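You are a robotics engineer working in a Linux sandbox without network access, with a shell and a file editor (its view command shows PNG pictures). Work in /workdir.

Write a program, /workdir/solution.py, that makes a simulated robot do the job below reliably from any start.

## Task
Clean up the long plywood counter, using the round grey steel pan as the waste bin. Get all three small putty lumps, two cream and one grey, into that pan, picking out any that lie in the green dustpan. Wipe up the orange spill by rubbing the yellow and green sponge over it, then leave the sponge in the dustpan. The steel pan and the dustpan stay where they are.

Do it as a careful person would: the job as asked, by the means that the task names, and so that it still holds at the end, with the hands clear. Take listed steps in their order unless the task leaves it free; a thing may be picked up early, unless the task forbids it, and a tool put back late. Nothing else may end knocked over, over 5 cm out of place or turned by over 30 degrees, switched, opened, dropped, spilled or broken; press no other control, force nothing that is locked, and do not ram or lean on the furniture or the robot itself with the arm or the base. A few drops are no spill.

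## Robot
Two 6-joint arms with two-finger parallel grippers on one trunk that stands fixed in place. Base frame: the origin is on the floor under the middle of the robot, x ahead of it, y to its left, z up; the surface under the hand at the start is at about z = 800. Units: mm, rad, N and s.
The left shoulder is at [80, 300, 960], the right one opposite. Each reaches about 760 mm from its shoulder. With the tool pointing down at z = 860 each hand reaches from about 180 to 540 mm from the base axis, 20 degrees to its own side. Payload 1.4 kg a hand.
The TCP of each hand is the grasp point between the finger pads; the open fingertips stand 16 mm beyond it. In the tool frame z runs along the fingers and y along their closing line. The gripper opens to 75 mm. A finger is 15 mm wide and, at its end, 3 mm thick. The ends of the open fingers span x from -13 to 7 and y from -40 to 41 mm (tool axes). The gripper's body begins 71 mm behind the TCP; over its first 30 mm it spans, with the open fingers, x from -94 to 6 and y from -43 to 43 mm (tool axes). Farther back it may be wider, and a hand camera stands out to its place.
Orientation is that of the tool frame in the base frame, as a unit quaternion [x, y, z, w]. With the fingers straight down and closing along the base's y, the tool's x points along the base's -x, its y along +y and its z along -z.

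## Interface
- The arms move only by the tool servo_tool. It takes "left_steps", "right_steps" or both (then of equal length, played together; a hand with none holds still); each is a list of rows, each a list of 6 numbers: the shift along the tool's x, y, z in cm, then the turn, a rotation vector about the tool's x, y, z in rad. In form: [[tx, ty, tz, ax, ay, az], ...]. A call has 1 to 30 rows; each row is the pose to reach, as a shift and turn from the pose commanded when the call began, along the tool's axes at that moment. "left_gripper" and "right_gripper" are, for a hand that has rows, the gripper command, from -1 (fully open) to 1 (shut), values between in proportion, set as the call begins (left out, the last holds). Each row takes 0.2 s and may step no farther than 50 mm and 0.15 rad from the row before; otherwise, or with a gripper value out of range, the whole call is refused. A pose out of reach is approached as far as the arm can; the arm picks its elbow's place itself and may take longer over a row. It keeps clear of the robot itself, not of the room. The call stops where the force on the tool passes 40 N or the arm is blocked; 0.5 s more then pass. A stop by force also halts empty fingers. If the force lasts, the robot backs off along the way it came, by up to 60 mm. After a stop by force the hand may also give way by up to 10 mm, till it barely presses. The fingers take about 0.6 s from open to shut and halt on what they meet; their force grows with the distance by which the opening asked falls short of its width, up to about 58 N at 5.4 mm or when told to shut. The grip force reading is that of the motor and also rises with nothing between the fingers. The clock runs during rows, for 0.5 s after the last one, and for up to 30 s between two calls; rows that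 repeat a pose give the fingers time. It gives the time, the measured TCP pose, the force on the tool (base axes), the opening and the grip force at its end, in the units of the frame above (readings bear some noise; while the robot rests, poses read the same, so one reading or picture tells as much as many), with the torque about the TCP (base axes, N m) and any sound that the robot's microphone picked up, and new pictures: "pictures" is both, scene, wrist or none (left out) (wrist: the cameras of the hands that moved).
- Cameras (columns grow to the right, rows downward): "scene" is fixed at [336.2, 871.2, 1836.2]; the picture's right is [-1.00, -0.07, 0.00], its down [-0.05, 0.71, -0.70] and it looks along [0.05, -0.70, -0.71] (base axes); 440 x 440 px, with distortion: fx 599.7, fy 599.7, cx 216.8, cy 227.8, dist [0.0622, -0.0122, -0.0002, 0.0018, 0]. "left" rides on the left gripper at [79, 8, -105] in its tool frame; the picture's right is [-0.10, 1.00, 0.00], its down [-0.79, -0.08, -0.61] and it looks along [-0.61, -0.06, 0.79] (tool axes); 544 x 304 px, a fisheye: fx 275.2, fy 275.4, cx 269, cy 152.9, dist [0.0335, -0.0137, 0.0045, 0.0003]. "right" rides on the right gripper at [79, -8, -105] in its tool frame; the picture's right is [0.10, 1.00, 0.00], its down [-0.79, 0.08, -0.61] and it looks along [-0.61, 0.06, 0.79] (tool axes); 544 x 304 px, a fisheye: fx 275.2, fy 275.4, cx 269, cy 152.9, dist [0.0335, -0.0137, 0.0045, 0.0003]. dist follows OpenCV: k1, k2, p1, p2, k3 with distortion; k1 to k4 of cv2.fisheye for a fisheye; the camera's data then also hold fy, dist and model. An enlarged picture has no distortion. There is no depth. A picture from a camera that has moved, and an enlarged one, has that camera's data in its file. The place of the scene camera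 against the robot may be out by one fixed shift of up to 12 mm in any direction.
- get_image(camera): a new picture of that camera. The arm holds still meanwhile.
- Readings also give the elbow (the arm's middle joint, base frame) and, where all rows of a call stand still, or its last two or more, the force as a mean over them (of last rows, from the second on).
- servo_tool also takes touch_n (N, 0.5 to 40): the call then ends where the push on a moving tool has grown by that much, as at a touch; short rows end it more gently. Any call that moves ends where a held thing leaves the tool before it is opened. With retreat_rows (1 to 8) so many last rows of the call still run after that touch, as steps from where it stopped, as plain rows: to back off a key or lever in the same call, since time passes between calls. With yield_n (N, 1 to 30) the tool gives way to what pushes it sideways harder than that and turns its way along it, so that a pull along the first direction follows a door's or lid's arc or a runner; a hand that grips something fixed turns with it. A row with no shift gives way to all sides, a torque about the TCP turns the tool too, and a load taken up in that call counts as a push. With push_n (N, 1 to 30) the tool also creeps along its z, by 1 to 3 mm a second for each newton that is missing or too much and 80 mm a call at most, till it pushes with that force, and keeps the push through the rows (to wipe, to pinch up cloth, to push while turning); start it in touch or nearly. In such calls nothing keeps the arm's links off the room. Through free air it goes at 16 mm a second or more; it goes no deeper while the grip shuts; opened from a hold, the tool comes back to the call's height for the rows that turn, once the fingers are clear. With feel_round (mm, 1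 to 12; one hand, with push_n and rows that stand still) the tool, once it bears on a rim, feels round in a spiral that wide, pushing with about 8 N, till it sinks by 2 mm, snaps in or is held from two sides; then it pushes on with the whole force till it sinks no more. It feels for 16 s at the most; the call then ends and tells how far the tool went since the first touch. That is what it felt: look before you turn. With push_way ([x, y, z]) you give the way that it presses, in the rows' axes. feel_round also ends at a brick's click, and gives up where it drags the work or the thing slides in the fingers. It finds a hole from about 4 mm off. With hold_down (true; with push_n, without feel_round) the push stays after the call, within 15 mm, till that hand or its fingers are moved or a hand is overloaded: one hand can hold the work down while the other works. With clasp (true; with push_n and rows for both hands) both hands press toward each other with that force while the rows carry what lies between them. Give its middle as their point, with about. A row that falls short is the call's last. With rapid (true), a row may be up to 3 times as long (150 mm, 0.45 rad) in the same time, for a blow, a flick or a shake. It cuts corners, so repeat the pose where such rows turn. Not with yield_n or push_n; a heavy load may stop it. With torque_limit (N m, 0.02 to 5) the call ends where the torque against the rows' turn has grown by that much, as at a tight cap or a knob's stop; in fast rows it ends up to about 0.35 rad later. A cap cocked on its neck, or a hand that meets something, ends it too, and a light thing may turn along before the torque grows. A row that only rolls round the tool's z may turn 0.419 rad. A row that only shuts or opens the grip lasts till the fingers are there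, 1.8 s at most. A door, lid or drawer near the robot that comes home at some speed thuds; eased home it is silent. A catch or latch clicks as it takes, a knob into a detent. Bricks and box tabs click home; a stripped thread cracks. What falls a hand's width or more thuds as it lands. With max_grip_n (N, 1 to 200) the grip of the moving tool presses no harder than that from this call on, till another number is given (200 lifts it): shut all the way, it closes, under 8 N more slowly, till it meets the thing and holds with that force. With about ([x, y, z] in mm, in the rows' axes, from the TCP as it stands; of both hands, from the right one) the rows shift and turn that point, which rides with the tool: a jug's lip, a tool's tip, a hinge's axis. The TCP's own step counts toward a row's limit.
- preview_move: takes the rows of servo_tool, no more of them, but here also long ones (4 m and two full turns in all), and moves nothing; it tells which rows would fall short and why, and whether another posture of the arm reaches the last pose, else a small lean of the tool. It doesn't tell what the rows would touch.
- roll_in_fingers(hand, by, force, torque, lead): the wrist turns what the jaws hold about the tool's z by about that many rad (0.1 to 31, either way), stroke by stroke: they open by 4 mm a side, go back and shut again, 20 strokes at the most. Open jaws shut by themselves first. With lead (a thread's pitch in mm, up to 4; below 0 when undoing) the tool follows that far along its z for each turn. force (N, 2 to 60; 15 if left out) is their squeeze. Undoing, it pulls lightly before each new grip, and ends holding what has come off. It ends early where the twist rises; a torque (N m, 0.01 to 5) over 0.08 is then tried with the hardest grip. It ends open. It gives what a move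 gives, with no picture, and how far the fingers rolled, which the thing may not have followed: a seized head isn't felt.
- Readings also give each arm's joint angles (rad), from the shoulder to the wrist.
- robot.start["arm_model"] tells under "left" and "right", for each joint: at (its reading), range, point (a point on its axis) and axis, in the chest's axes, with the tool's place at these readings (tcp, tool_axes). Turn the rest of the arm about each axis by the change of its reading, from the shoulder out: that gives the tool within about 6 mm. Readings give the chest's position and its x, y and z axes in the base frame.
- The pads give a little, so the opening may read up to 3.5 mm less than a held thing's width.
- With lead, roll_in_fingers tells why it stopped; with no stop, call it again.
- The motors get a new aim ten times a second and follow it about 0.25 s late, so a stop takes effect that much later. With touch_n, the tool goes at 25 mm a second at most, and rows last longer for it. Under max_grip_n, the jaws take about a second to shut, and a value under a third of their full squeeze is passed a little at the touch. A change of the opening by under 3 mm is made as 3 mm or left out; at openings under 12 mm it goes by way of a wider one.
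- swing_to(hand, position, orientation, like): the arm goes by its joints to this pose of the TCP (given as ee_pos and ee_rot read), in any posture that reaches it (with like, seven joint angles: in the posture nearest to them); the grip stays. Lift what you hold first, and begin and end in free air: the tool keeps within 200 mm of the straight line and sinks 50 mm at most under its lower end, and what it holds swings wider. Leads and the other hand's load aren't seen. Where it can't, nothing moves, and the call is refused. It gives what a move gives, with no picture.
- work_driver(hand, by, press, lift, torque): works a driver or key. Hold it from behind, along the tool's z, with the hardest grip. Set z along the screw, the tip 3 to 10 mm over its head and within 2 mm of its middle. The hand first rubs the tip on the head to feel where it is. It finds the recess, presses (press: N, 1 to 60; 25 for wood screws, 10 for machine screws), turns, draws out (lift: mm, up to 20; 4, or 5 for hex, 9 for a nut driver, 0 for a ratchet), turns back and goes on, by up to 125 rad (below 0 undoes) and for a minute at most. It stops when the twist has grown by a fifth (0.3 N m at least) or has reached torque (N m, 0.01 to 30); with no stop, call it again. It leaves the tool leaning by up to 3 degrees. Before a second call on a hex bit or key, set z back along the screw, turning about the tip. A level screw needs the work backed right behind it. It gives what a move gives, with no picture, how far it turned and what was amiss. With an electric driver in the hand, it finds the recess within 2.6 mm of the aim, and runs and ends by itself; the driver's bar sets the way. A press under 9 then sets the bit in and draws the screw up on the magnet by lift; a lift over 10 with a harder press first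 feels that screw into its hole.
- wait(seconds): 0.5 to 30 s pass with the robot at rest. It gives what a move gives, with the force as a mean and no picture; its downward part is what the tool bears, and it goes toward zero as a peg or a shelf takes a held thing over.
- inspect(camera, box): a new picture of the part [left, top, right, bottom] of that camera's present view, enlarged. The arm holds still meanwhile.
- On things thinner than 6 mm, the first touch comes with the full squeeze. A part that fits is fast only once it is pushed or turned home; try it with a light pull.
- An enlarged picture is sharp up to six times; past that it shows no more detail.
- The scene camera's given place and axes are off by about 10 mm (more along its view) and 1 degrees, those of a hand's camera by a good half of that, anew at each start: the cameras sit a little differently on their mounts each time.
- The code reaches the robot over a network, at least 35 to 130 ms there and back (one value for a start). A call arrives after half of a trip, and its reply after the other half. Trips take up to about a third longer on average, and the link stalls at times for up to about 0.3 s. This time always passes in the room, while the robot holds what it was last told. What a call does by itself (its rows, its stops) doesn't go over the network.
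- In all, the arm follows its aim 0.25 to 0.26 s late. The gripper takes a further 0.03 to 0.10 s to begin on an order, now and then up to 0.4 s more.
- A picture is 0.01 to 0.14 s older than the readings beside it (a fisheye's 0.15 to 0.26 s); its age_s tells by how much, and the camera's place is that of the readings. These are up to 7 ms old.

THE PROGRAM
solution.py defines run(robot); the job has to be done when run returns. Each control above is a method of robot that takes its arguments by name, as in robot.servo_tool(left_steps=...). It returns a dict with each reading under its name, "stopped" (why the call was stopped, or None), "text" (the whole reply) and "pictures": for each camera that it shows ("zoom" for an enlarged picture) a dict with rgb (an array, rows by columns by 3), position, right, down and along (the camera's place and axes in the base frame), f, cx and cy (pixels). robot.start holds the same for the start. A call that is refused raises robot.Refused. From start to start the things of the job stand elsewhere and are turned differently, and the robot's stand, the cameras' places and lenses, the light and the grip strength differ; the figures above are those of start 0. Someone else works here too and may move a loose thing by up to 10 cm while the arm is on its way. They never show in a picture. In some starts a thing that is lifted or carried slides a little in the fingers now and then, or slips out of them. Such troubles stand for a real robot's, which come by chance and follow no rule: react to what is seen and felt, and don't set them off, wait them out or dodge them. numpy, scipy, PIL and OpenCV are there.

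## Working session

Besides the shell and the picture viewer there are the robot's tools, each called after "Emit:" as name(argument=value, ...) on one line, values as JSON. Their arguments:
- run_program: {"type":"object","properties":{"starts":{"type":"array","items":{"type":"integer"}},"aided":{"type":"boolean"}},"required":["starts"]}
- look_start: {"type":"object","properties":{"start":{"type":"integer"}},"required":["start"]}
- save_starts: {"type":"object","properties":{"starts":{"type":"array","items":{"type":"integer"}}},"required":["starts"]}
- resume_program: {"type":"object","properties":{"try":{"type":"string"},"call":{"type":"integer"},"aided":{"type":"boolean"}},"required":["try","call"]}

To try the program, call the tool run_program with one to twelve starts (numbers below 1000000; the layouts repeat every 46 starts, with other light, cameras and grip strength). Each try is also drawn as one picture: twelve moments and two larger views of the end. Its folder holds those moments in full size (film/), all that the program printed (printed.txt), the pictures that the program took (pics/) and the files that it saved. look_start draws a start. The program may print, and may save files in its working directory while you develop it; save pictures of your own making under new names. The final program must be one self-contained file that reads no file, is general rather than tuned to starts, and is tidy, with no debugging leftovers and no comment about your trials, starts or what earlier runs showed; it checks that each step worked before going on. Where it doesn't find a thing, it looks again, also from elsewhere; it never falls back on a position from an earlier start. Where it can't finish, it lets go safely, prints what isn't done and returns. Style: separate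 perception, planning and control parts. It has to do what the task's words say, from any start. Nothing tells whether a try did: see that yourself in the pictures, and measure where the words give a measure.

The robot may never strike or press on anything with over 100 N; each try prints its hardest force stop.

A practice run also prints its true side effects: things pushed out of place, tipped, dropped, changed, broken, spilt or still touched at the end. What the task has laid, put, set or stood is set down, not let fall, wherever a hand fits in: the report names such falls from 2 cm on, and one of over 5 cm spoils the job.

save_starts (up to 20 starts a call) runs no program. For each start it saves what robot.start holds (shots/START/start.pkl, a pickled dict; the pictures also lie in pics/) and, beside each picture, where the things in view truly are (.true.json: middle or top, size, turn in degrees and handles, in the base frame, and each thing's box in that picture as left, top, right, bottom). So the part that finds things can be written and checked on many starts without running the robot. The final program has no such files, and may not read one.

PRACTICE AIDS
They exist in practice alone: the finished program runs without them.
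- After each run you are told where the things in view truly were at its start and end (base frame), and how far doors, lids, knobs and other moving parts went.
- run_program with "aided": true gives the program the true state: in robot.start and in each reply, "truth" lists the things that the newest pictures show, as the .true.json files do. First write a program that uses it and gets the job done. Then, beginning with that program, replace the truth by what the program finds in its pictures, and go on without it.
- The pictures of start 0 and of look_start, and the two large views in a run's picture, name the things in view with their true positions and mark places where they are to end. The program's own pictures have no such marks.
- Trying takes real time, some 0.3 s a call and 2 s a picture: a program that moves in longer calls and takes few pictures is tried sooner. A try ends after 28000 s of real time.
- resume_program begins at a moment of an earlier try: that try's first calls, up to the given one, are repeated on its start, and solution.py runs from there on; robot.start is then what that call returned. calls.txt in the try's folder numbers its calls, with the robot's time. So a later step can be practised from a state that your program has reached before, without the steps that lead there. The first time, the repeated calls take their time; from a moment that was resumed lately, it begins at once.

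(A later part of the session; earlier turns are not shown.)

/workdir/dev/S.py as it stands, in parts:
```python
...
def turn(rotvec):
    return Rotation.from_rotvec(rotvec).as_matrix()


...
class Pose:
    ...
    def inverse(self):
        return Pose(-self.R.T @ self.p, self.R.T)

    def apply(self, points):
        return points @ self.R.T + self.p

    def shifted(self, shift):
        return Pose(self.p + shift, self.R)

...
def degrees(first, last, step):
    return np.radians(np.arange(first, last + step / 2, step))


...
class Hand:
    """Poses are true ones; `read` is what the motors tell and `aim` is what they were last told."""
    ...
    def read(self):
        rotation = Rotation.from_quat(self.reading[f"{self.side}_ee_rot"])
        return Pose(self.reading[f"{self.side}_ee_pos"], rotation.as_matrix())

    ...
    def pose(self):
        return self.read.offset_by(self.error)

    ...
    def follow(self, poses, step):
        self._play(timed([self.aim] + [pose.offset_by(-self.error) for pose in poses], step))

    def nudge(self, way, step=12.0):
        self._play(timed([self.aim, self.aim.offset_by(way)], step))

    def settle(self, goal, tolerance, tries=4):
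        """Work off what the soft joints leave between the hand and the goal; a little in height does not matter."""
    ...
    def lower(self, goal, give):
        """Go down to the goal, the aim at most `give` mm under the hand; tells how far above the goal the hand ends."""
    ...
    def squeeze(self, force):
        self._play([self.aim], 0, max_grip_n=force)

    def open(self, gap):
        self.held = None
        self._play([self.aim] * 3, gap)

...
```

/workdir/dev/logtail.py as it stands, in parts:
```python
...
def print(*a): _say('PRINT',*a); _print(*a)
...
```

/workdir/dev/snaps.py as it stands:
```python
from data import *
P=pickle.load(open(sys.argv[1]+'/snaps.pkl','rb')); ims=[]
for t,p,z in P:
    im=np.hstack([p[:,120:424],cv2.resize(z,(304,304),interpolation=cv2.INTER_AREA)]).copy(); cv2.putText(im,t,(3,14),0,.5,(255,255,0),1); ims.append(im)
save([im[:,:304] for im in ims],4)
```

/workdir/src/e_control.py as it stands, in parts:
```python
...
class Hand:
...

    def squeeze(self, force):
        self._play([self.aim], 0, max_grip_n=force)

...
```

View /workdir/view/w.png

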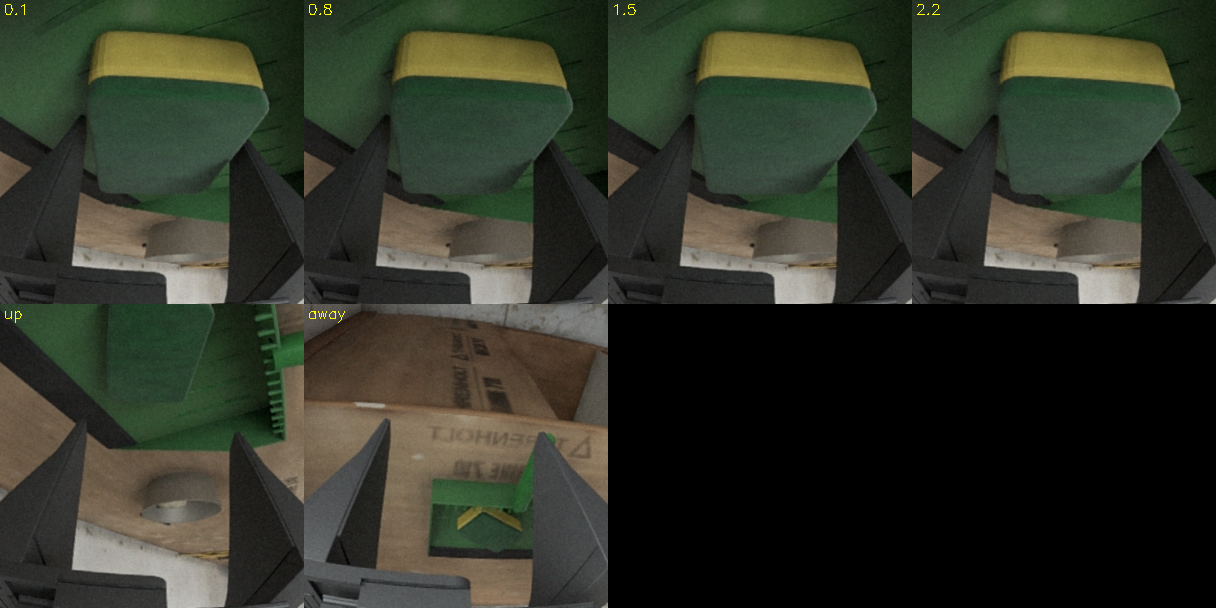

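```bash
cd /workdir; cat > dev/probe1.py <<'E'

import pickle
np.set_printoptions(precision=1,suppress=True)
def probe_hand(robot):
    class R:
        start=dict(robot.start); Refused=robot.Refused
        def __getattr__(s,n): return getattr(robot,n)
    R.start['pictures']=robot.get_image(camera='right')['pictures']
    h=Hand(R(),'right'); h.aim=h.read.shifted(np.array([-3.4,1.8,-4.8])); h.error=np.r_[-3.3,.5,.4,np.radians([1.6,2.8,-1.7])]
    return h
P=[]
def sp(robot,h,tag,keep=False):
    r=robot.get_image(camera='right'); t=[t for t in r['truth'] if t['name']=='sponge']
    if keep: p=r['pictures']['right']['rgb']; P.append((tag,p,p[:,120:424]))
    c=np.array(t[0]['centre'],float); q=np.array(t[0]['corners']); e=max((q[1]-q[0]),(q[2]-q[1]),key=np.linalg.norm); e/=np.linalg.norm(e)
    print(tag,'sponge',c,'in hand',h.pose.inverse().apply(c),'skew',round(np.degrees(np.arcsin(e@h.pose.R[:,1]))),'gap',h.gap); return c
def run(robot):
    h=probe_hand(robot); home=h.pose; y=home.R[:,1]*[1,1,0]; out=np.array([-11,-19,89.])
    print('y',y); c0=sp(robot,h,'held'); first=True
    for pause,side in ((2,-8),(2,8),(0,-8),(0,8),(0,0),(2,-14),(2,14)):
        if not first:
            goal=home.shifted((c-c0)*[1,1,0]); h.settle(goal.shifted(UP*30),1.5); h.lower(goal,12); h.squeeze(16); h.nudge(np.r_[0,0,25,0,0,0]); h.lower(goal,12)
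        first=False; at=h.pose
        h.open(75)
        if pause: robot.wait(seconds=pause)
        h.follow([at.shifted(out*.3+y*side),at.shifted(out*.5+y*side)],step=15)
        c=sp(robot,h,f'pause {pause} side {side}',True)
        if c[2]>824:
            h.reading=robot.wait(seconds=3); sp(robot,h,'  later',True)
            h.lower(at,12); h.reading=robot.wait(seconds=2); sp(robot,h,'  down',True); h.follow([at.shifted(out*.5)],step=8); c=sp(robot,h,'  again',True)
            if c[2]>824: break
    pickle.dump(P,open('snaps.pkl','wb'))
E
cat src/*.py dev/probe1.py > solution.py; python3 -m py_compile solution.py
```

```text
(no output)
```

Emit:
resume_program(try="024_start315", call=231, aided=true)

```text
start 315: the program ran to its end; ended at 669 s after 140 calls; force stops 0; side effects: none; picture: runs/028_start315/film.png
truly, at the start (base frame, mm): putty lump middle [550.0, -270.0, 818.0], turned -90.0 degrees; drip pan middle [645.0, 25.0, 825.0], turned -130.0 degrees; putty lump middle [549.0, 301.0, 810.0], turned -122.0 degrees; putty lump middle [394.0, 202.0, 807.0], turned -112.0 degrees; sponge middle [473.0, -49.0, 816.0]; dustpan middle [512.0, -270.0, 832.0], turned 0.0 degrees; disc sander switch middle [476.0, 530.0, 871.0], slid to -0.0 (shut 0.0, open 12.0); disc sander middle [473.0, 536.0, 856.0], turned -58.0 degrees; masonry bit middle [770.0, 199.0, 805.0], turned -82.0 degrees
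truly, at the end (base frame, mm): putty lump middle [667.0, 37.0, 822.0], turned -169.0 degrees; drip pan middle [645.0, 25.0, 825.0], turned -130.0 degrees; putty lump middle [631.0, 14.0, 814.0], turned 137.0 degrees; putty lump middle [674.0, 12.0, 811.0], turned 28.0 degrees; sponge middle [536.0, -281.0, 820.0]; dustpan middle [512.0, -270.0, 832.0], turned 0.0 degrees; disc sander switch middle [476.0, 530.0, 871.0], slid to -0.0 (shut 0.0, open 12.0); disc sander middle [473.0, 536.0, 856.0], turned -58.0 degrees
truly, parts that move: disc sander switch slides from 0 (shut) to 12 (open) mm: -0 at the start, -0 to -0 on the way, -0 at the end
y [-0.9  0.5  0. ]
held sponge [ 554. -293.  821.] in hand [ 4.4 -2.7 11.5] skew 1 gap 31.8
pause 2 side -8 sponge [ 553. -293.  820.] in hand [14.5  0.6 55.5] skew 1 gap 74.6
pause 2 side 8 sponge [ 546. -289.  820.] in hand [ 8.7 -8.2 46.7] skew 5 gap 74.6
pause 0 side -8 sponge [ 546. -287.  820.] in hand [12.   2.6 56. ] skew 3 gap 74.6
pause 0 side 8 sponge [ 539. -284.  820.] in hand [11.1 -8.5 49.8] skew 5 gap 74.6
pause 0 side 0 sponge [ 536. -283.  820.] in hand [ 8.6 -5.9 49. ] skew 4 gap 75.0
pause 2 side -14 sponge [ 536. -283.  820.] in hand [13.6  6.2 56.4] skew 1 gap 75.0
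pause 2 side 14 sponge [ 526. -280.  830.] in hand [  7.1 -11.2  36.8] skew 1 gap 75.0
  later sponge [ 527. -280.  830.] in hand [  6.9 -11.9  37.2] skew 1 gap 75.0
  down sponge [ 539. -282.  820.] in hand [ 2.5 -3.2 11.1] skew 1 gap 75.0
  again sponge [ 536. -281.  820.] in hand [ 7.6 -7.6 48.3] skew 3 gap 75.0
```

```bash
cd /workdir/dev; python3 snaps.py ../runs/028_start315
```

```text
(no output)
```

View /workdir/view/w.png

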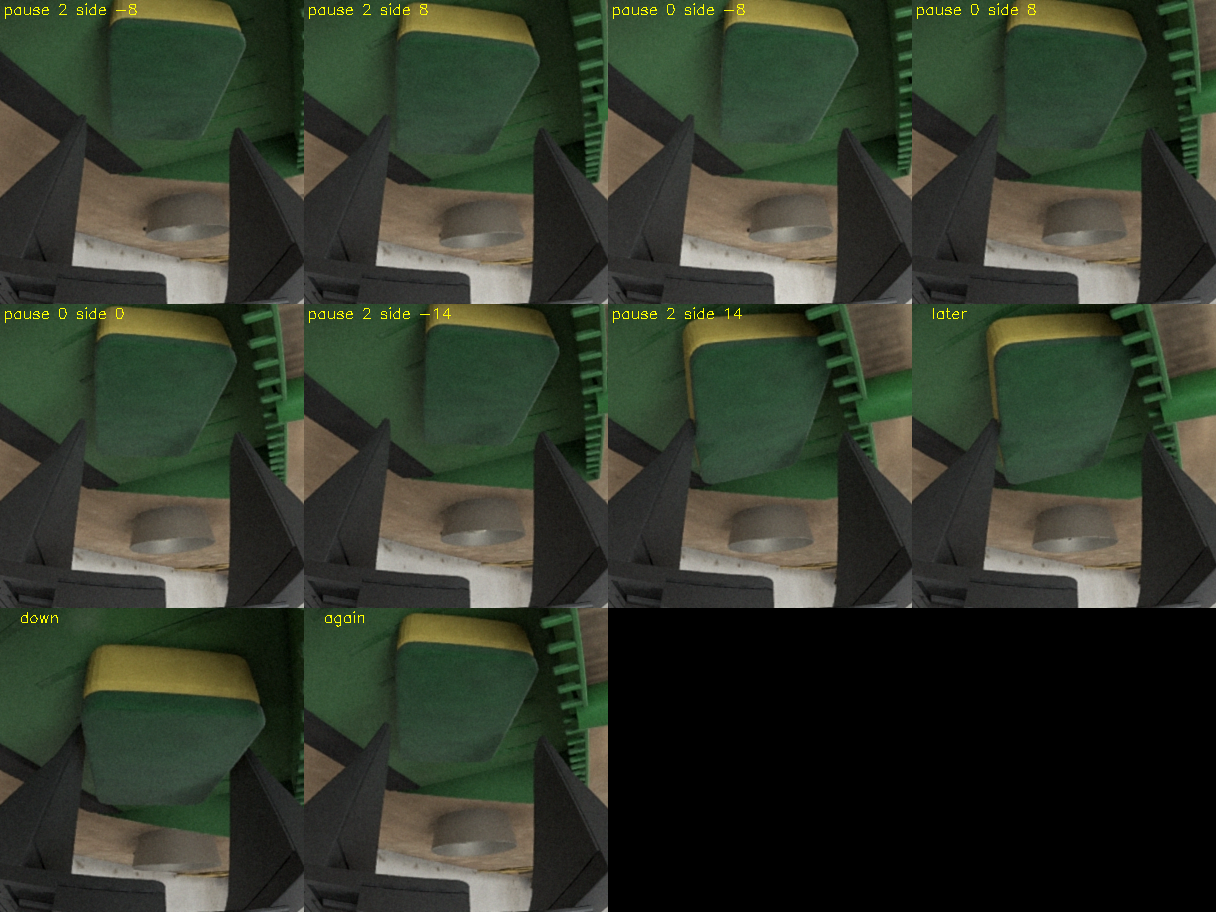

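```bash
cd /workdir; python3 - <<'E'
def rep(a,b):
    global s
    assert s.count(a)==1,(a,s.count(a)); s=s.replace(a,b)
p='src/e_control.py'; s=open(p).read()
rep('''    def squeeze(self, force):''','''    def creep(self, way, step=5.0):
        """Go straight along the way in short steps, each of which also works off the drift to the side."""
        start, length = self.pose.p, np.linalg.norm(way)
        for _ in range(int(length / step) + 6):
            gone = (self.pose.p - start) @ way / length
            if gone > length:
                break
            self.nudge(np.r_[start + way * (gone + step) / length - self.pose.p, 0, 0, 0])

    def squeeze(self, force):''')
open(p,'w').write(s)
E
python3 - <<'E'
s=open('/workdir/dev/probe1.py').read(); s=s[:s.index('def run(robot):')]
s+='''def run(robot):
    h=probe_hand(robot); home=h.pose; c=sp(robot,h,'held'); inhand=home.inverse().apply(c); T=[]
    n0=Hand.nudge
    def n1(s,*a): n0(s,*a); T.append(s.pose.p)
    Hand.nudge=n1; first=True
    for yaw in (0,25,-60,-110):
        R=turn(UP*np.radians(yaw))@home.R; goal=Pose(np.array([560,-272,821])-R@inhand,R); out=(UP-.55*R[:,2]*[1,1,0])*76; y=R[:,1]
        for pre in (1,0):
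            if not first:
                g=at.shifted((c-at.apply(inhand))*[1,1,0]); h.settle(g.shifted(UP*32),1.5); h.lower(g.shifted(UP*(last-g.p[2])),12); h.squeeze(16)
            first=False
            if pre: h.follow([h.pose.shifted(UP*85),goal.shifted(out*1.15)],step=25)
            else: h.follow([goal.shifted(out*.7)],step=25)
            h.settle(goal.shifted(out*.5),2.5,3); h.lower(goal,12); last=h.pose.p[2]; T.clear()
            if pre: h.creep(out*.03); print(' pre',[(round((p-goal.p)[2]),round((p-goal.p)@y)) for p in T])
            at=h.pose; h.open(75); T.clear(); h.creep(out*.55)
            print(' rise',[(round((p-at.p)[2]),round((p-at.p)@(y*[1,1,0])-(p-at.p)[2]*(out@(y*[1,1,0]))/76)) for p in T])
            c=sp(robot,h,f'yaw {yaw} pre {pre}',True)
    pickle.dump(P,open('snaps.pkl','wb'))
'''
open('/workdir/dev/probe2.py','w').write(s)
E
cat src/*.py dev/probe2.py > solution.py; python3 -m py_compile solution.py
```

```text
(no output)
```

Emit:
resume_program(try="024_start315", call=231, aided=true)

```text
start 315: the program crashed; ended at 555 s after 64 calls; force stops 0; side effects: sponge is still touched; picture: runs/029_start315/film.png
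truly, at the start (base frame, mm): putty lump middle [550.0, -270.0, 818.0], turned -90.0 degrees; drip pan middle [645.0, 25.0, 825.0], turned -130.0 degrees; putty lump middle [549.0, 301.0, 810.0], turned -122.0 degrees; putty lump middle [394.0, 202.0, 807.0], turned -112.0 degrees; sponge middle [473.0, -49.0, 816.0]; dustpan middle [512.0, -270.0, 832.0], turned 0.0 degrees; disc sander switch middle [476.0, 530.0, 871.0], slid to -0.0 (shut 0.0, open 12.0); disc sander middle [473.0, 536.0, 856.0], turned -58.0 degrees; masonry bit middle [770.0, 199.0, 805.0], turned -82.0 degrees
truly, at the end (base frame, mm): putty lump middle [667.0, 37.0, 822.0], turned -169.0 degrees; drip pan middle [645.0, 25.0, 825.0], turned -130.0 degrees; putty lump middle [631.0, 14.0, 814.0], turned 137.0 degrees; putty lump middle [674.0, 12.0, 811.0], turned 28.0 degrees; sponge middle [600.0, -287.0, 897.0]; dustpan middle [512.0, -270.0, 832.0], turned 0.0 degrees; disc sander switch middle [476.0, 530.0, 871.0], slid to -0.0 (shut 0.0, open 12.0); disc sander middle [473.0, 536.0, 856.0], turned -58.0 degrees
truly, parts that move: disc sander switch slides from 0 (shut) to 12 (open) mm: -0 at the start, -0 to -0 on the way, -0 at the end
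held sponge [ 554. -293.  821.] in hand [ 4.4 -2.7 11.5] skew 1 gap 31.8
 pre [(2, 0), (4, 0)]
 rise [(2, 2), (7, 0), (10, 1), (13, 1), (16, 1), (22, -1), (24, 1), (29, 1), (37, -1), (40, -1), (45, 0)]
yaw 0 pre 1 sponge [ 558. -273.  820.] in hand [14.9 -2.9 61.2] skew 2 gap 75.0
 rise [(0, 1), (1, 3), (4, 2), (9, 1), (10, 3), (17, 1), (20, 0), (22, 2), (29, 1), (33, 1), (36, 2), (41, 1)]
yaw 0 pre 0 sponge [ 561. -271.  820.] in hand [10.7 -7.2 55.5] skew 1 gap 74.5
Traceback (most recent call last):
  File "solution.py", line 1615, in run
    if pre: h.follow([h.pose.shifted(UP*85),goal.shifted(out*1.15)],step=25)
            ~~~~~~~~^^^^^^^^^^^^^^^^^^^^^^^^^^^^^^^^^^^^^^^^^^^^^^^^^^^^^^^^
  File "solution.py", line 1244, in follow
    self._play(timed([self.aim] + [pose.offset_by(-self.error) for pose in poses], step))
    ~~~~~~~~~~^^^^^^^^^^^^^^^^^^^^^^^^^^^^^^^^^^^^^^^^^^^^^^^^^^^^^^^^^^^^^^^^^^^^^^^^^^^
  File "solution.py", line 1219, in _play
    self._check_arrival()
    ~~~~~~~~~~~~~~~~~~~^^
  File "solution.py", line 1227, in _check_arrival
    raise Trouble(f"the {self.side} arm stopped: {stopped or 'out of reach'}")
<run_path>.Trouble: the right arm stopped: out of reach
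```

```bash
cd /workdir; ls; wc -l src/*.py; cat dev/build.sh; cat src/e_control.py
```

```text
__pycache__
dev
pics
runs
shots
solution.py
src
start0
view
  242 src/a_geometry.py
  295 src/b_vision.py
  342 src/c_scene.py
  262 src/d_plan.py
  149 src/e_control.py
  297 src/f_job.py
 1587 total
#!/bin/bash
cd /workdir
case $1 in
 truth) cat src/*.py dev/truthscene.py dev/logtail.py > solution.py;;
 log) cat src/*.py dev/logtail.py > solution.py;;
 moved) (cat src/*.py dev/logtail.py; echo "P_MOVE,P_SLIP=$2,$3"; cat dev/inject.py) > solution.py;;
 final) cat src/*.py > solution.py;;
esac
python3 -m py_compile solution.py && wc -l solution.py


# =====================================================================================
# Control: one arm with its gripper and camera
# =====================================================================================

LOOKING_GAP = 4.0


class Trouble(Exception):
    """A step did not work as planned."""


def timed(poses, step):
    """Rows along a chain of poses that start and end softly, at most about `step` mm apart."""
    along = np.r_[0, np.cumsum([effort(a, b, step) + 1e-9 for a, b in zip(poses, poses[1:])])]
    count = int(along[-1] * np.pi / 2) + 2
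    rows = []
    for distance in along[-1] * (1 - np.cos(np.pi * np.arange(1, count + 1) / count)) / 2:
        i = min(np.searchsorted(along, distance), len(poses) - 1)
        share = (distance - along[i - 1]) / (along[i] - along[i - 1])
        rows.append(poses[i - 1].offset_by(poses[i - 1].error_to(poses[i]) * share))
    return rows


class Hand:
    """Poses are true ones; `read` is what the motors tell and `aim` is what they were last told."""

    def __init__(self, robot, side):
        self.robot, self.side, self.reading = robot, side, robot.start
        self.aim, self.error, self.held, self.adrift = self.read, np.zeros(6), None, False
        self.misreading = Misreading(side)
        picture = robot.start["pictures"][side]
        self.lens = Lens(picture)
        self.mount = self.given_mount = self.read.inverse() @ camera_pose(picture)

    @property
    def read(self):
        rotation = Rotation.from_quat(self.reading[f"{self.side}_ee_rot"])
        return Pose(self.reading[f"{self.side}_ee_pos"], rotation.as_matrix())

    @property
    def pose(self):
        return self.read.offset_by(self.error)

    @property
    def gap(self):
        return self.reading[f"{self.side}_finger_gap"]

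    @property
    def load(self):
        """The held thing where it now is."""
        return self.held.at(self.pose @ self.held.pose)

    @property
    def eye(self):
        return Eye(self.lens, self.mount, self.gap, [self.held.points] if self.held else [])

    def body(self, gap=0.0):
        """Points that fill the hand, opened at least so wide, and what it holds, in tool axes."""
        return np.vstack([hand_points(max(self.gap, gap))] + ([self.held.points] if self.held else []))

    def _call(self, control, **options):
        try:
            self.reading = control(**options)
        except self.robot.Refused as refusal:
            raise Trouble(f"the {self.side} arm refused a move: {refusal}") from refusal

    def _play(self, aims, gap=None, **options):
        if gap is not None:
            options[f"{self.side}_gripper"] = float(1 - 2 * min(gap, MAX_GAP) / MAX_GAP)
        for first in range(0, len(aims), 30):
            rows = [within_reach(self.side, aim) for aim in aims[first:first + 30]]
            steps = [self.aim.inverse() @ row for row in rows]
            options[f"{self.side}_steps"] = [np.r_[step.p / 10, rotvec_of(step.R)].tolist() for step in steps]
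            self._call(self.robot.servo_tool, **options)
            self.aim = rows[-1]
            self._check_arrival()

    def _check_arrival(self):
        stopped = self.reading["stopped"]
        if stopped or "out of reach" in self.reading["text"]:
            self.adrift = True
            if stopped or effort(self.read, self.aim, 30.0) > 1:
                self.aim = self.read
                raise Trouble(f"the {self.side} arm stopped: {stopped or 'out of reach'}")

    def retake_aim(self):
        """After a move fell short the motors' aim is unknown; a move by the joints, in free air, sets it anew."""
        if self.adrift:
            with suppress(Trouble):
                self._call(self.robot.swing_to, hand=self.side, position=self.aim.p.tolist(),
                           orientation=Rotation.from_matrix(self.aim.R).as_quat().tolist(),
                           like=list(self.reading[f"{self.side}_joint angles"]))
                self.adrift = False

    def travel(self, aims, error, gap):
        """Go along a route to where the hand's error is expected to be the given one."""
        self._play(timed([self.aim] + aims, 30.0), gap)
        self.error = error

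    def follow(self, poses, step):
        self._play(timed([self.aim] + [pose.offset_by(-self.error) for pose in poses], step))

    def nudge(self, way, step=12.0):
        self._play(timed([self.aim, self.aim.offset_by(way)], step))

    def settle(self, goal, tolerance, tries=4):
        """Work off what the soft joints leave between the hand and the goal; a little in height does not matter."""
        for _ in range(tries):
            miss = self.pose.error_to(goal)
            miss[2] *= abs(miss[2]) > 3.5
            if np.linalg.norm(miss[:3]) < tolerance:
                break
            self.nudge(miss)

    def lower(self, goal, give):
        """Go down to the goal, the aim at most `give` mm under the hand; tells how far above the goal the hand ends."""
        for _ in range(12):
            miss = self.pose.error_to(goal)
            slack = give - (self.read.p[2] - self.aim.p[2])
            if slack < 1 or (miss[2] > -1.2 and np.hypot(*miss[:2]) < 3):
                break
            self.nudge(miss * min(1, max(slack, 4) / np.linalg.norm(miss[:3])), 8.0)
        return self.pose.p[2] - goal.p[2]

    def creep(self, way, step=5.0):
        """Go straight along the way in short steps, each of which also works off the drift to the side."""
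        start, length = self.pose.p, np.linalg.norm(way)
        for _ in range(int(length / step) + 6):
            gone = (self.pose.p - start) @ way / length
            if gone > length:
                break
            self.nudge(np.r_[start + way * (gone + step) / length - self.pose.p, 0, 0, 0])

    def squeeze(self, force):
        self._play([self.aim], 0, max_grip_n=force)

    def open(self, gap):
        self.held = None
        self._play([self.aim] * 3, gap)

    def picture(self):
        self.reading = self.robot.wait(seconds=0.5)
        return self.robot.get_image(camera=self.side)["pictures"][self.side]

    def view(self, picture):
        read = camera_pose(picture) @ self.given_mount.inverse()
        return View(self.side, picture["rgb"], self.eye, read, self.error)
```

```bash
cd /workdir; cat src/f_job.py
```

```text
# =====================================================================================
# The job
# =====================================================================================

# Where the left hand looks from, as (x, y, z, yaw, pitch); the right hand's places are their mirror images.
VIEWPOINTS = np.array([(270, 330, 1000, 0, -4), (460, 360, 990, 0, 14), (460, 260, 990, -65, 5),
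                       (460, 120, 990, -15, 18), (390, 150, 1000, 55, 0), (270, 130, 1000, 0, -4)])
OTHER_VIEWPOINTS = VIEWPOINTS + [45, -70, -15, 12, 6]
REST = (270, 380, 1000, 0, 0)
GRIP_FORCE = {"sponge": 16.0, "cream lump": 22.0, "grey lump": 22.0}
RUB_DEPTHS = (11.0, 16.0, 20.0)


def station(side, x, y, z, yaw, pitch):
    return Pose([x, y * SIDES[side], z], attitude(np.radians(yaw) * SIDES[side], np.radians(pitch)))


class Job:
    def __init__(self, robot):
        self.robot = robot
        self.hands = [Hand(robot, side) for side in SIDES]
        self.scene = None

    # ---- moving and looking

    def planner(self, hand, moving=None):
        return Planner(hand.side, hand.error, self.scene, moving)

    def go(self, hand, goal, gap=None):
        """Travel to the goal, over whatever is in the way."""
        hand.retake_aim()
        error = hand.misreading.at(goal)
        hand.travel(self.planner(hand).route(hand.aim, goal, error, hand.body(gap or 0)), error, gap)
        self.check_hold(hand)

    def rest(self, hand):
        goal = station(hand.side, *REST)
        if np.linalg.norm(hand.aim.p - goal.p) > 40:
            self.go(hand, goal)

    def look(self, hand):
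        view = hand.view(hand.picture())
        if self.scene and self.scene.counter.locate(view) >= Counter.GOOD_MATCH:
            hand.error = view.error.copy()
            hand.misreading.add(view)
        return view

    def tour(self, viewpoints):
        views = []
        for hand in self.hands:
            for viewpoint in viewpoints:
                self.go(hand, station(hand.side, *viewpoint), gap=LOOKING_GAP)
                views.append(self.look(hand))
            self.rest(hand)
        return views

    def get_bearings(self):
        """Calibrate the cameras and map the counter; gives the views taken for that."""
        views = []
        for hand in self.hands:
            hand.follow([hand.pose.shifted(UP * 100)], step=30)
            picture = hand.picture()
            pictures = [self.robot.start["pictures"][hand.side], picture]
            hand.mount = calibrate_mount(hand.lens, hand.given_mount, pictures) or hand.mount
            views.append(hand.view(picture))
        views += self.tour(VIEWPOINTS)
        self.scene = Scene(Counter(views))
        for hand in self.hands:
            for view in views:
                if view.side == hand.side:
                    hand.misreading.add(view)
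            hand.error = hand.misreading.at(hand.read)
        return views

    def survey(self, views):
        """Find all things in the views; where one does not show, look again from elsewhere."""
        self.scene.update(views)
        if self.scene.unseen():
            self.scene.update(views + self.tour(OTHER_VIEWPOINTS))

    def lookouts(self, hand, near, points):
        return self.planner(hand).lookouts(near, points, hand.eye, hand.body())

    def refind(self, hand, thing):
        """Look at the thing again and note where it is now; tells whether it shows."""
        seen = self.scene.find_again(thing, self.look(hand))
        if seen:
            thing.pose = seen.pose
        return seen is not None

    # ---- taking and letting go

    def check_hold(self, hand):
        if hand.held and hand.gap < 3:
            lost, hand.held = hand.load, None
            self.scene.lay(lost)
            raise Trouble(f"the {lost.kind} is no longer in the fingers")

    def hand_for(self, thing, cost_of):
        """The hand that has it easier, with the other one out of its way."""
        chosen = min(self.hands, key=lambda hand: cost_of(self.planner(hand, thing)))
        for hand in self.hands:
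            if hand is not chosen:
                self.rest(hand)
        return chosen

    def line_up(self, hand, thing, plan):
        """Bring the open fingers just over the thing, following it if it has moved; gives the grasp."""
        for _ in range(5):
            planned = thing.at(thing.pose)
            _, grasp = plan(self.planner(hand, thing))
            if grasp is None:
                raise Trouble(f"there is no way to take the {thing.kind}")
            self.go(hand, grasp.pose.shifted(UP * HOVER), gap=grasp.opening)
            tolerance = min(3.0, (grasp.opening - thing.size[1]) / 9)
            for looks in range(5):
                if not self.refind(hand, thing) and not self.scene.misses_at(thing):
                    raise Trouble(f"the {thing.kind} does not show where it was")
                if has_moved(planned, thing):
                    break
                goal = grasp.pose.shifted(thing.pose.p - planned.pose.p)
                over = goal.shifted(UP * (thing.size[2] + 7 - TIP_HEIGHT[thing.kind]))
                if looks == 4 or (looks and abs((over.p - hand.pose.p) @ over.R[:, 1]) < tolerance):
                    return replace(grasp, pose=goal)
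                hand.settle(over, tolerance)
        raise Trouble(f"the {thing.kind} does not stay in one place")

    def pick(self, hand, thing, plan):
        try:
            grasp = self.line_up(hand, thing, plan)
            if hand.lower(grasp.pose, 17.0) > 0.6 * thing.size[2]:
                raise Trouble(f"the fingers did not get down beside the {thing.kind}")
            hand.squeeze(GRIP_FORCE[thing.kind])
            if hand.gap < 0.3 * thing.size[1]:
                hand.open(grasp.opening)
                raise Trouble(f"the fingers missed the {thing.kind}")
        except Trouble:
            self.scene.missed.append(thing)
            raise
        self.scene.take(thing)
        hand.held = thing.at(hand.pose.inverse() @ thing.pose)
        hand.follow([grasp.pose.shifted(UP * 40)], step=15)
        self.check_hold(hand)

    def unhand(self, hand, opening):
        self.scene.lay(hand.load)
        hand.open(opening)

    def set_down(self, hand, release):
        for share in (0.9, 0.5):
            hand.settle(release.raised(share), 2.5, 3)
        if hand.lower(release.pose, 12.0) > 30:
            raise Trouble(f"something is in the way under the {hand.held.kind}")
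        self.check_hold(hand)
        self.unhand(hand, release.opening)
        hand.follow([release.raised(0.3).shifted(UP * 8), release.raised(1.3)], step=15)

    def put(self, hand, container, plan):
        """Look for the container from close by, then set the held thing down in it."""
        def release():
            _, choice = plan(self.planner(hand))
            if choice is None:
                raise Trouble(f"there is no way into the {container.kind}")
            return choice

        for _ in range(3):
            planned = container.at(container.pose)
            for lookout in self.lookouts(hand, release().raised(1.2), container.points)[:3]:
                self.go(hand, lookout)
                if self.refind(hand, container):
                    break
            else:
                raise Trouble(f"the {container.kind} does not show where it was")
            if not has_moved(planned, container):
                break
        chosen = release()
        self.go(hand, chosen.raised(1.15))
        self.look(hand)
        self.set_down(hand, chosen)

    def set_aside(self, hand):
        _, release = self.planner(hand).counter_release(hand.held, hand.gap)
        if release is None:
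            raise Trouble(f"there is no bare place for the {hand.held.kind}")
        self.go(hand, release.raised(1.15))
        self.look(hand)
        self.set_down(hand, release)

    def clear_hands(self):
        """Lift the hands, lay what they hold on a bare place and bring them to rest."""
        for hand in self.hands:
            if hand.pose.p[2] < TABLE_Z + 100:
                hand.follow([hand.pose.shifted(UP * 55)], step=15)
            with suppress(Trouble):
                self.check_hold(hand)
            if hand.held:
                self.set_aside(hand)
            self.rest(hand)

    def let_go(self):
        """As a last resort, set down right where they are whatever the hands still hold."""
        for hand in self.hands:
            if hand.held:
                with suppress(Trouble):
                    hand.lower(hand.pose.shifted(UP * (TABLE_Z - hand.load.points[:, 2].min())), 12.0)
                with suppress(Trouble):
                    hand.open(hand.gap + 30)
                    hand.follow([hand.pose.shifted(UP * 80)], step=15)

    # ---- the steps

    def bin_lumps(self):
        scene = self.scene
        for lump in sorted(scene.lumps, key=lambda lump: (scene.misses_at(lump), lump.size[0])):
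            hand = self.hand_for(lump, lambda planner: planner.binning_cost(lump))
            self.pick(hand, lump, lambda planner: planner.lump_grasp(lump))
            self.put(hand, scene.pan, lambda planner: planner.pan_release(hand.held, hand.gap))

    def rub(self, hand, depth):
        """Rub the sponge to and fro over the spill, then look at what is left of it."""
        _, lanes = self.planner(hand).strokes(hand.held)
        if lanes is None:
            raise Trouble("there is no way to the spill")
        self.go(hand, lanes[0][0].shifted(UP * 30))
        self.look(hand)
        grip = hand.gap
        for ends in lanes:
            start, end = (pose.shifted(-UP * depth) for pose in ends)
            hand.follow([start], step=12)
            for _ in range(2):
                hand.follow([end, start, end, start], step=25)
                self.check_hold(hand)
                if hand.gap < grip / 2:
                    hand.follow([ends[0]], step=12)
                    self.unhand(hand, MAX_GAP)
                    raise Trouble("the sponge has rolled over in the fingers")
        hand.follow([ends[0].shifted(UP * 40)], step=15)
        views, spill = [], self.scene.first_spill
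        for lookout in self.lookouts(hand, Pose(spill.mean(0) + UP * 70, hand.pose.R), spill)[:2]:
            self.go(hand, lookout)
            views.append(self.look(hand))
        self.scene.update_spill(views)

    def use_sponge(self, to_wipe):
        scene, sponge = self.scene, self.scene.sponge
        if not (sponge and scene.dustpan) or (to_wipe and len(scene.spill) == 0):
            return
        hand = self.hand_for(sponge, lambda planner: planner.sponge_grasp(sponge, to_wipe)[0])
        self.pick(hand, sponge, lambda planner: planner.sponge_grasp(sponge, to_wipe))
        for depth in RUB_DEPTHS:
            if to_wipe and len(scene.spill):
                self.rub(hand, depth)
        self.put(hand, scene.dustpan, lambda planner: planner.dustpan_release(hand.held))

    def undone(self):
        """The steps that the last survey shows to be open, in the task's order."""
        scene = self.scene
        done = {"putty lumps into the pan": scene.lumps_binned(), "wiping up the spill": scene.spill_gone(),
                "sponge into the dustpan": scene.sponge_stowed()}
        return [name for name in STEPS if not done[name]]

    def take_stock(self):
        self.clear_hands()
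        self.survey(self.tour(VIEWPOINTS))

    def attempt(self, step):
        try:
            step(self)
        except Trouble as trouble:
            print("Setback:", trouble)
            return False
        return True

    def do(self):
        """Work at the first open step and look at the result, till nothing is open or the tries are used up."""
        self.survey(self.get_bearings())
        tries = {name: count for name, (_, count) in STEPS.items()}
        while name := next((name for name in self.undone() if tries[name]), None):
            tries[name] -= 1
            self.attempt(STEPS[name][0])
            if not any(self.attempt(Job.take_stock) for _ in range(4)):
                return


STEPS = {"putty lumps into the pan": (Job.bin_lumps, 12),
         "wiping up the spill": (lambda job: job.use_sponge(True), 5),
         "sponge into the dustpan": (lambda job: job.use_sponge(False), 4)}


def run(robot):
    job = Job(robot)
    job.attempt(Job.do)
    job.let_go()
    undone = job.undone() if job.scene else list(STEPS)
    print("Not done: " + "; ".join(undone) if undone else "Done.")
```

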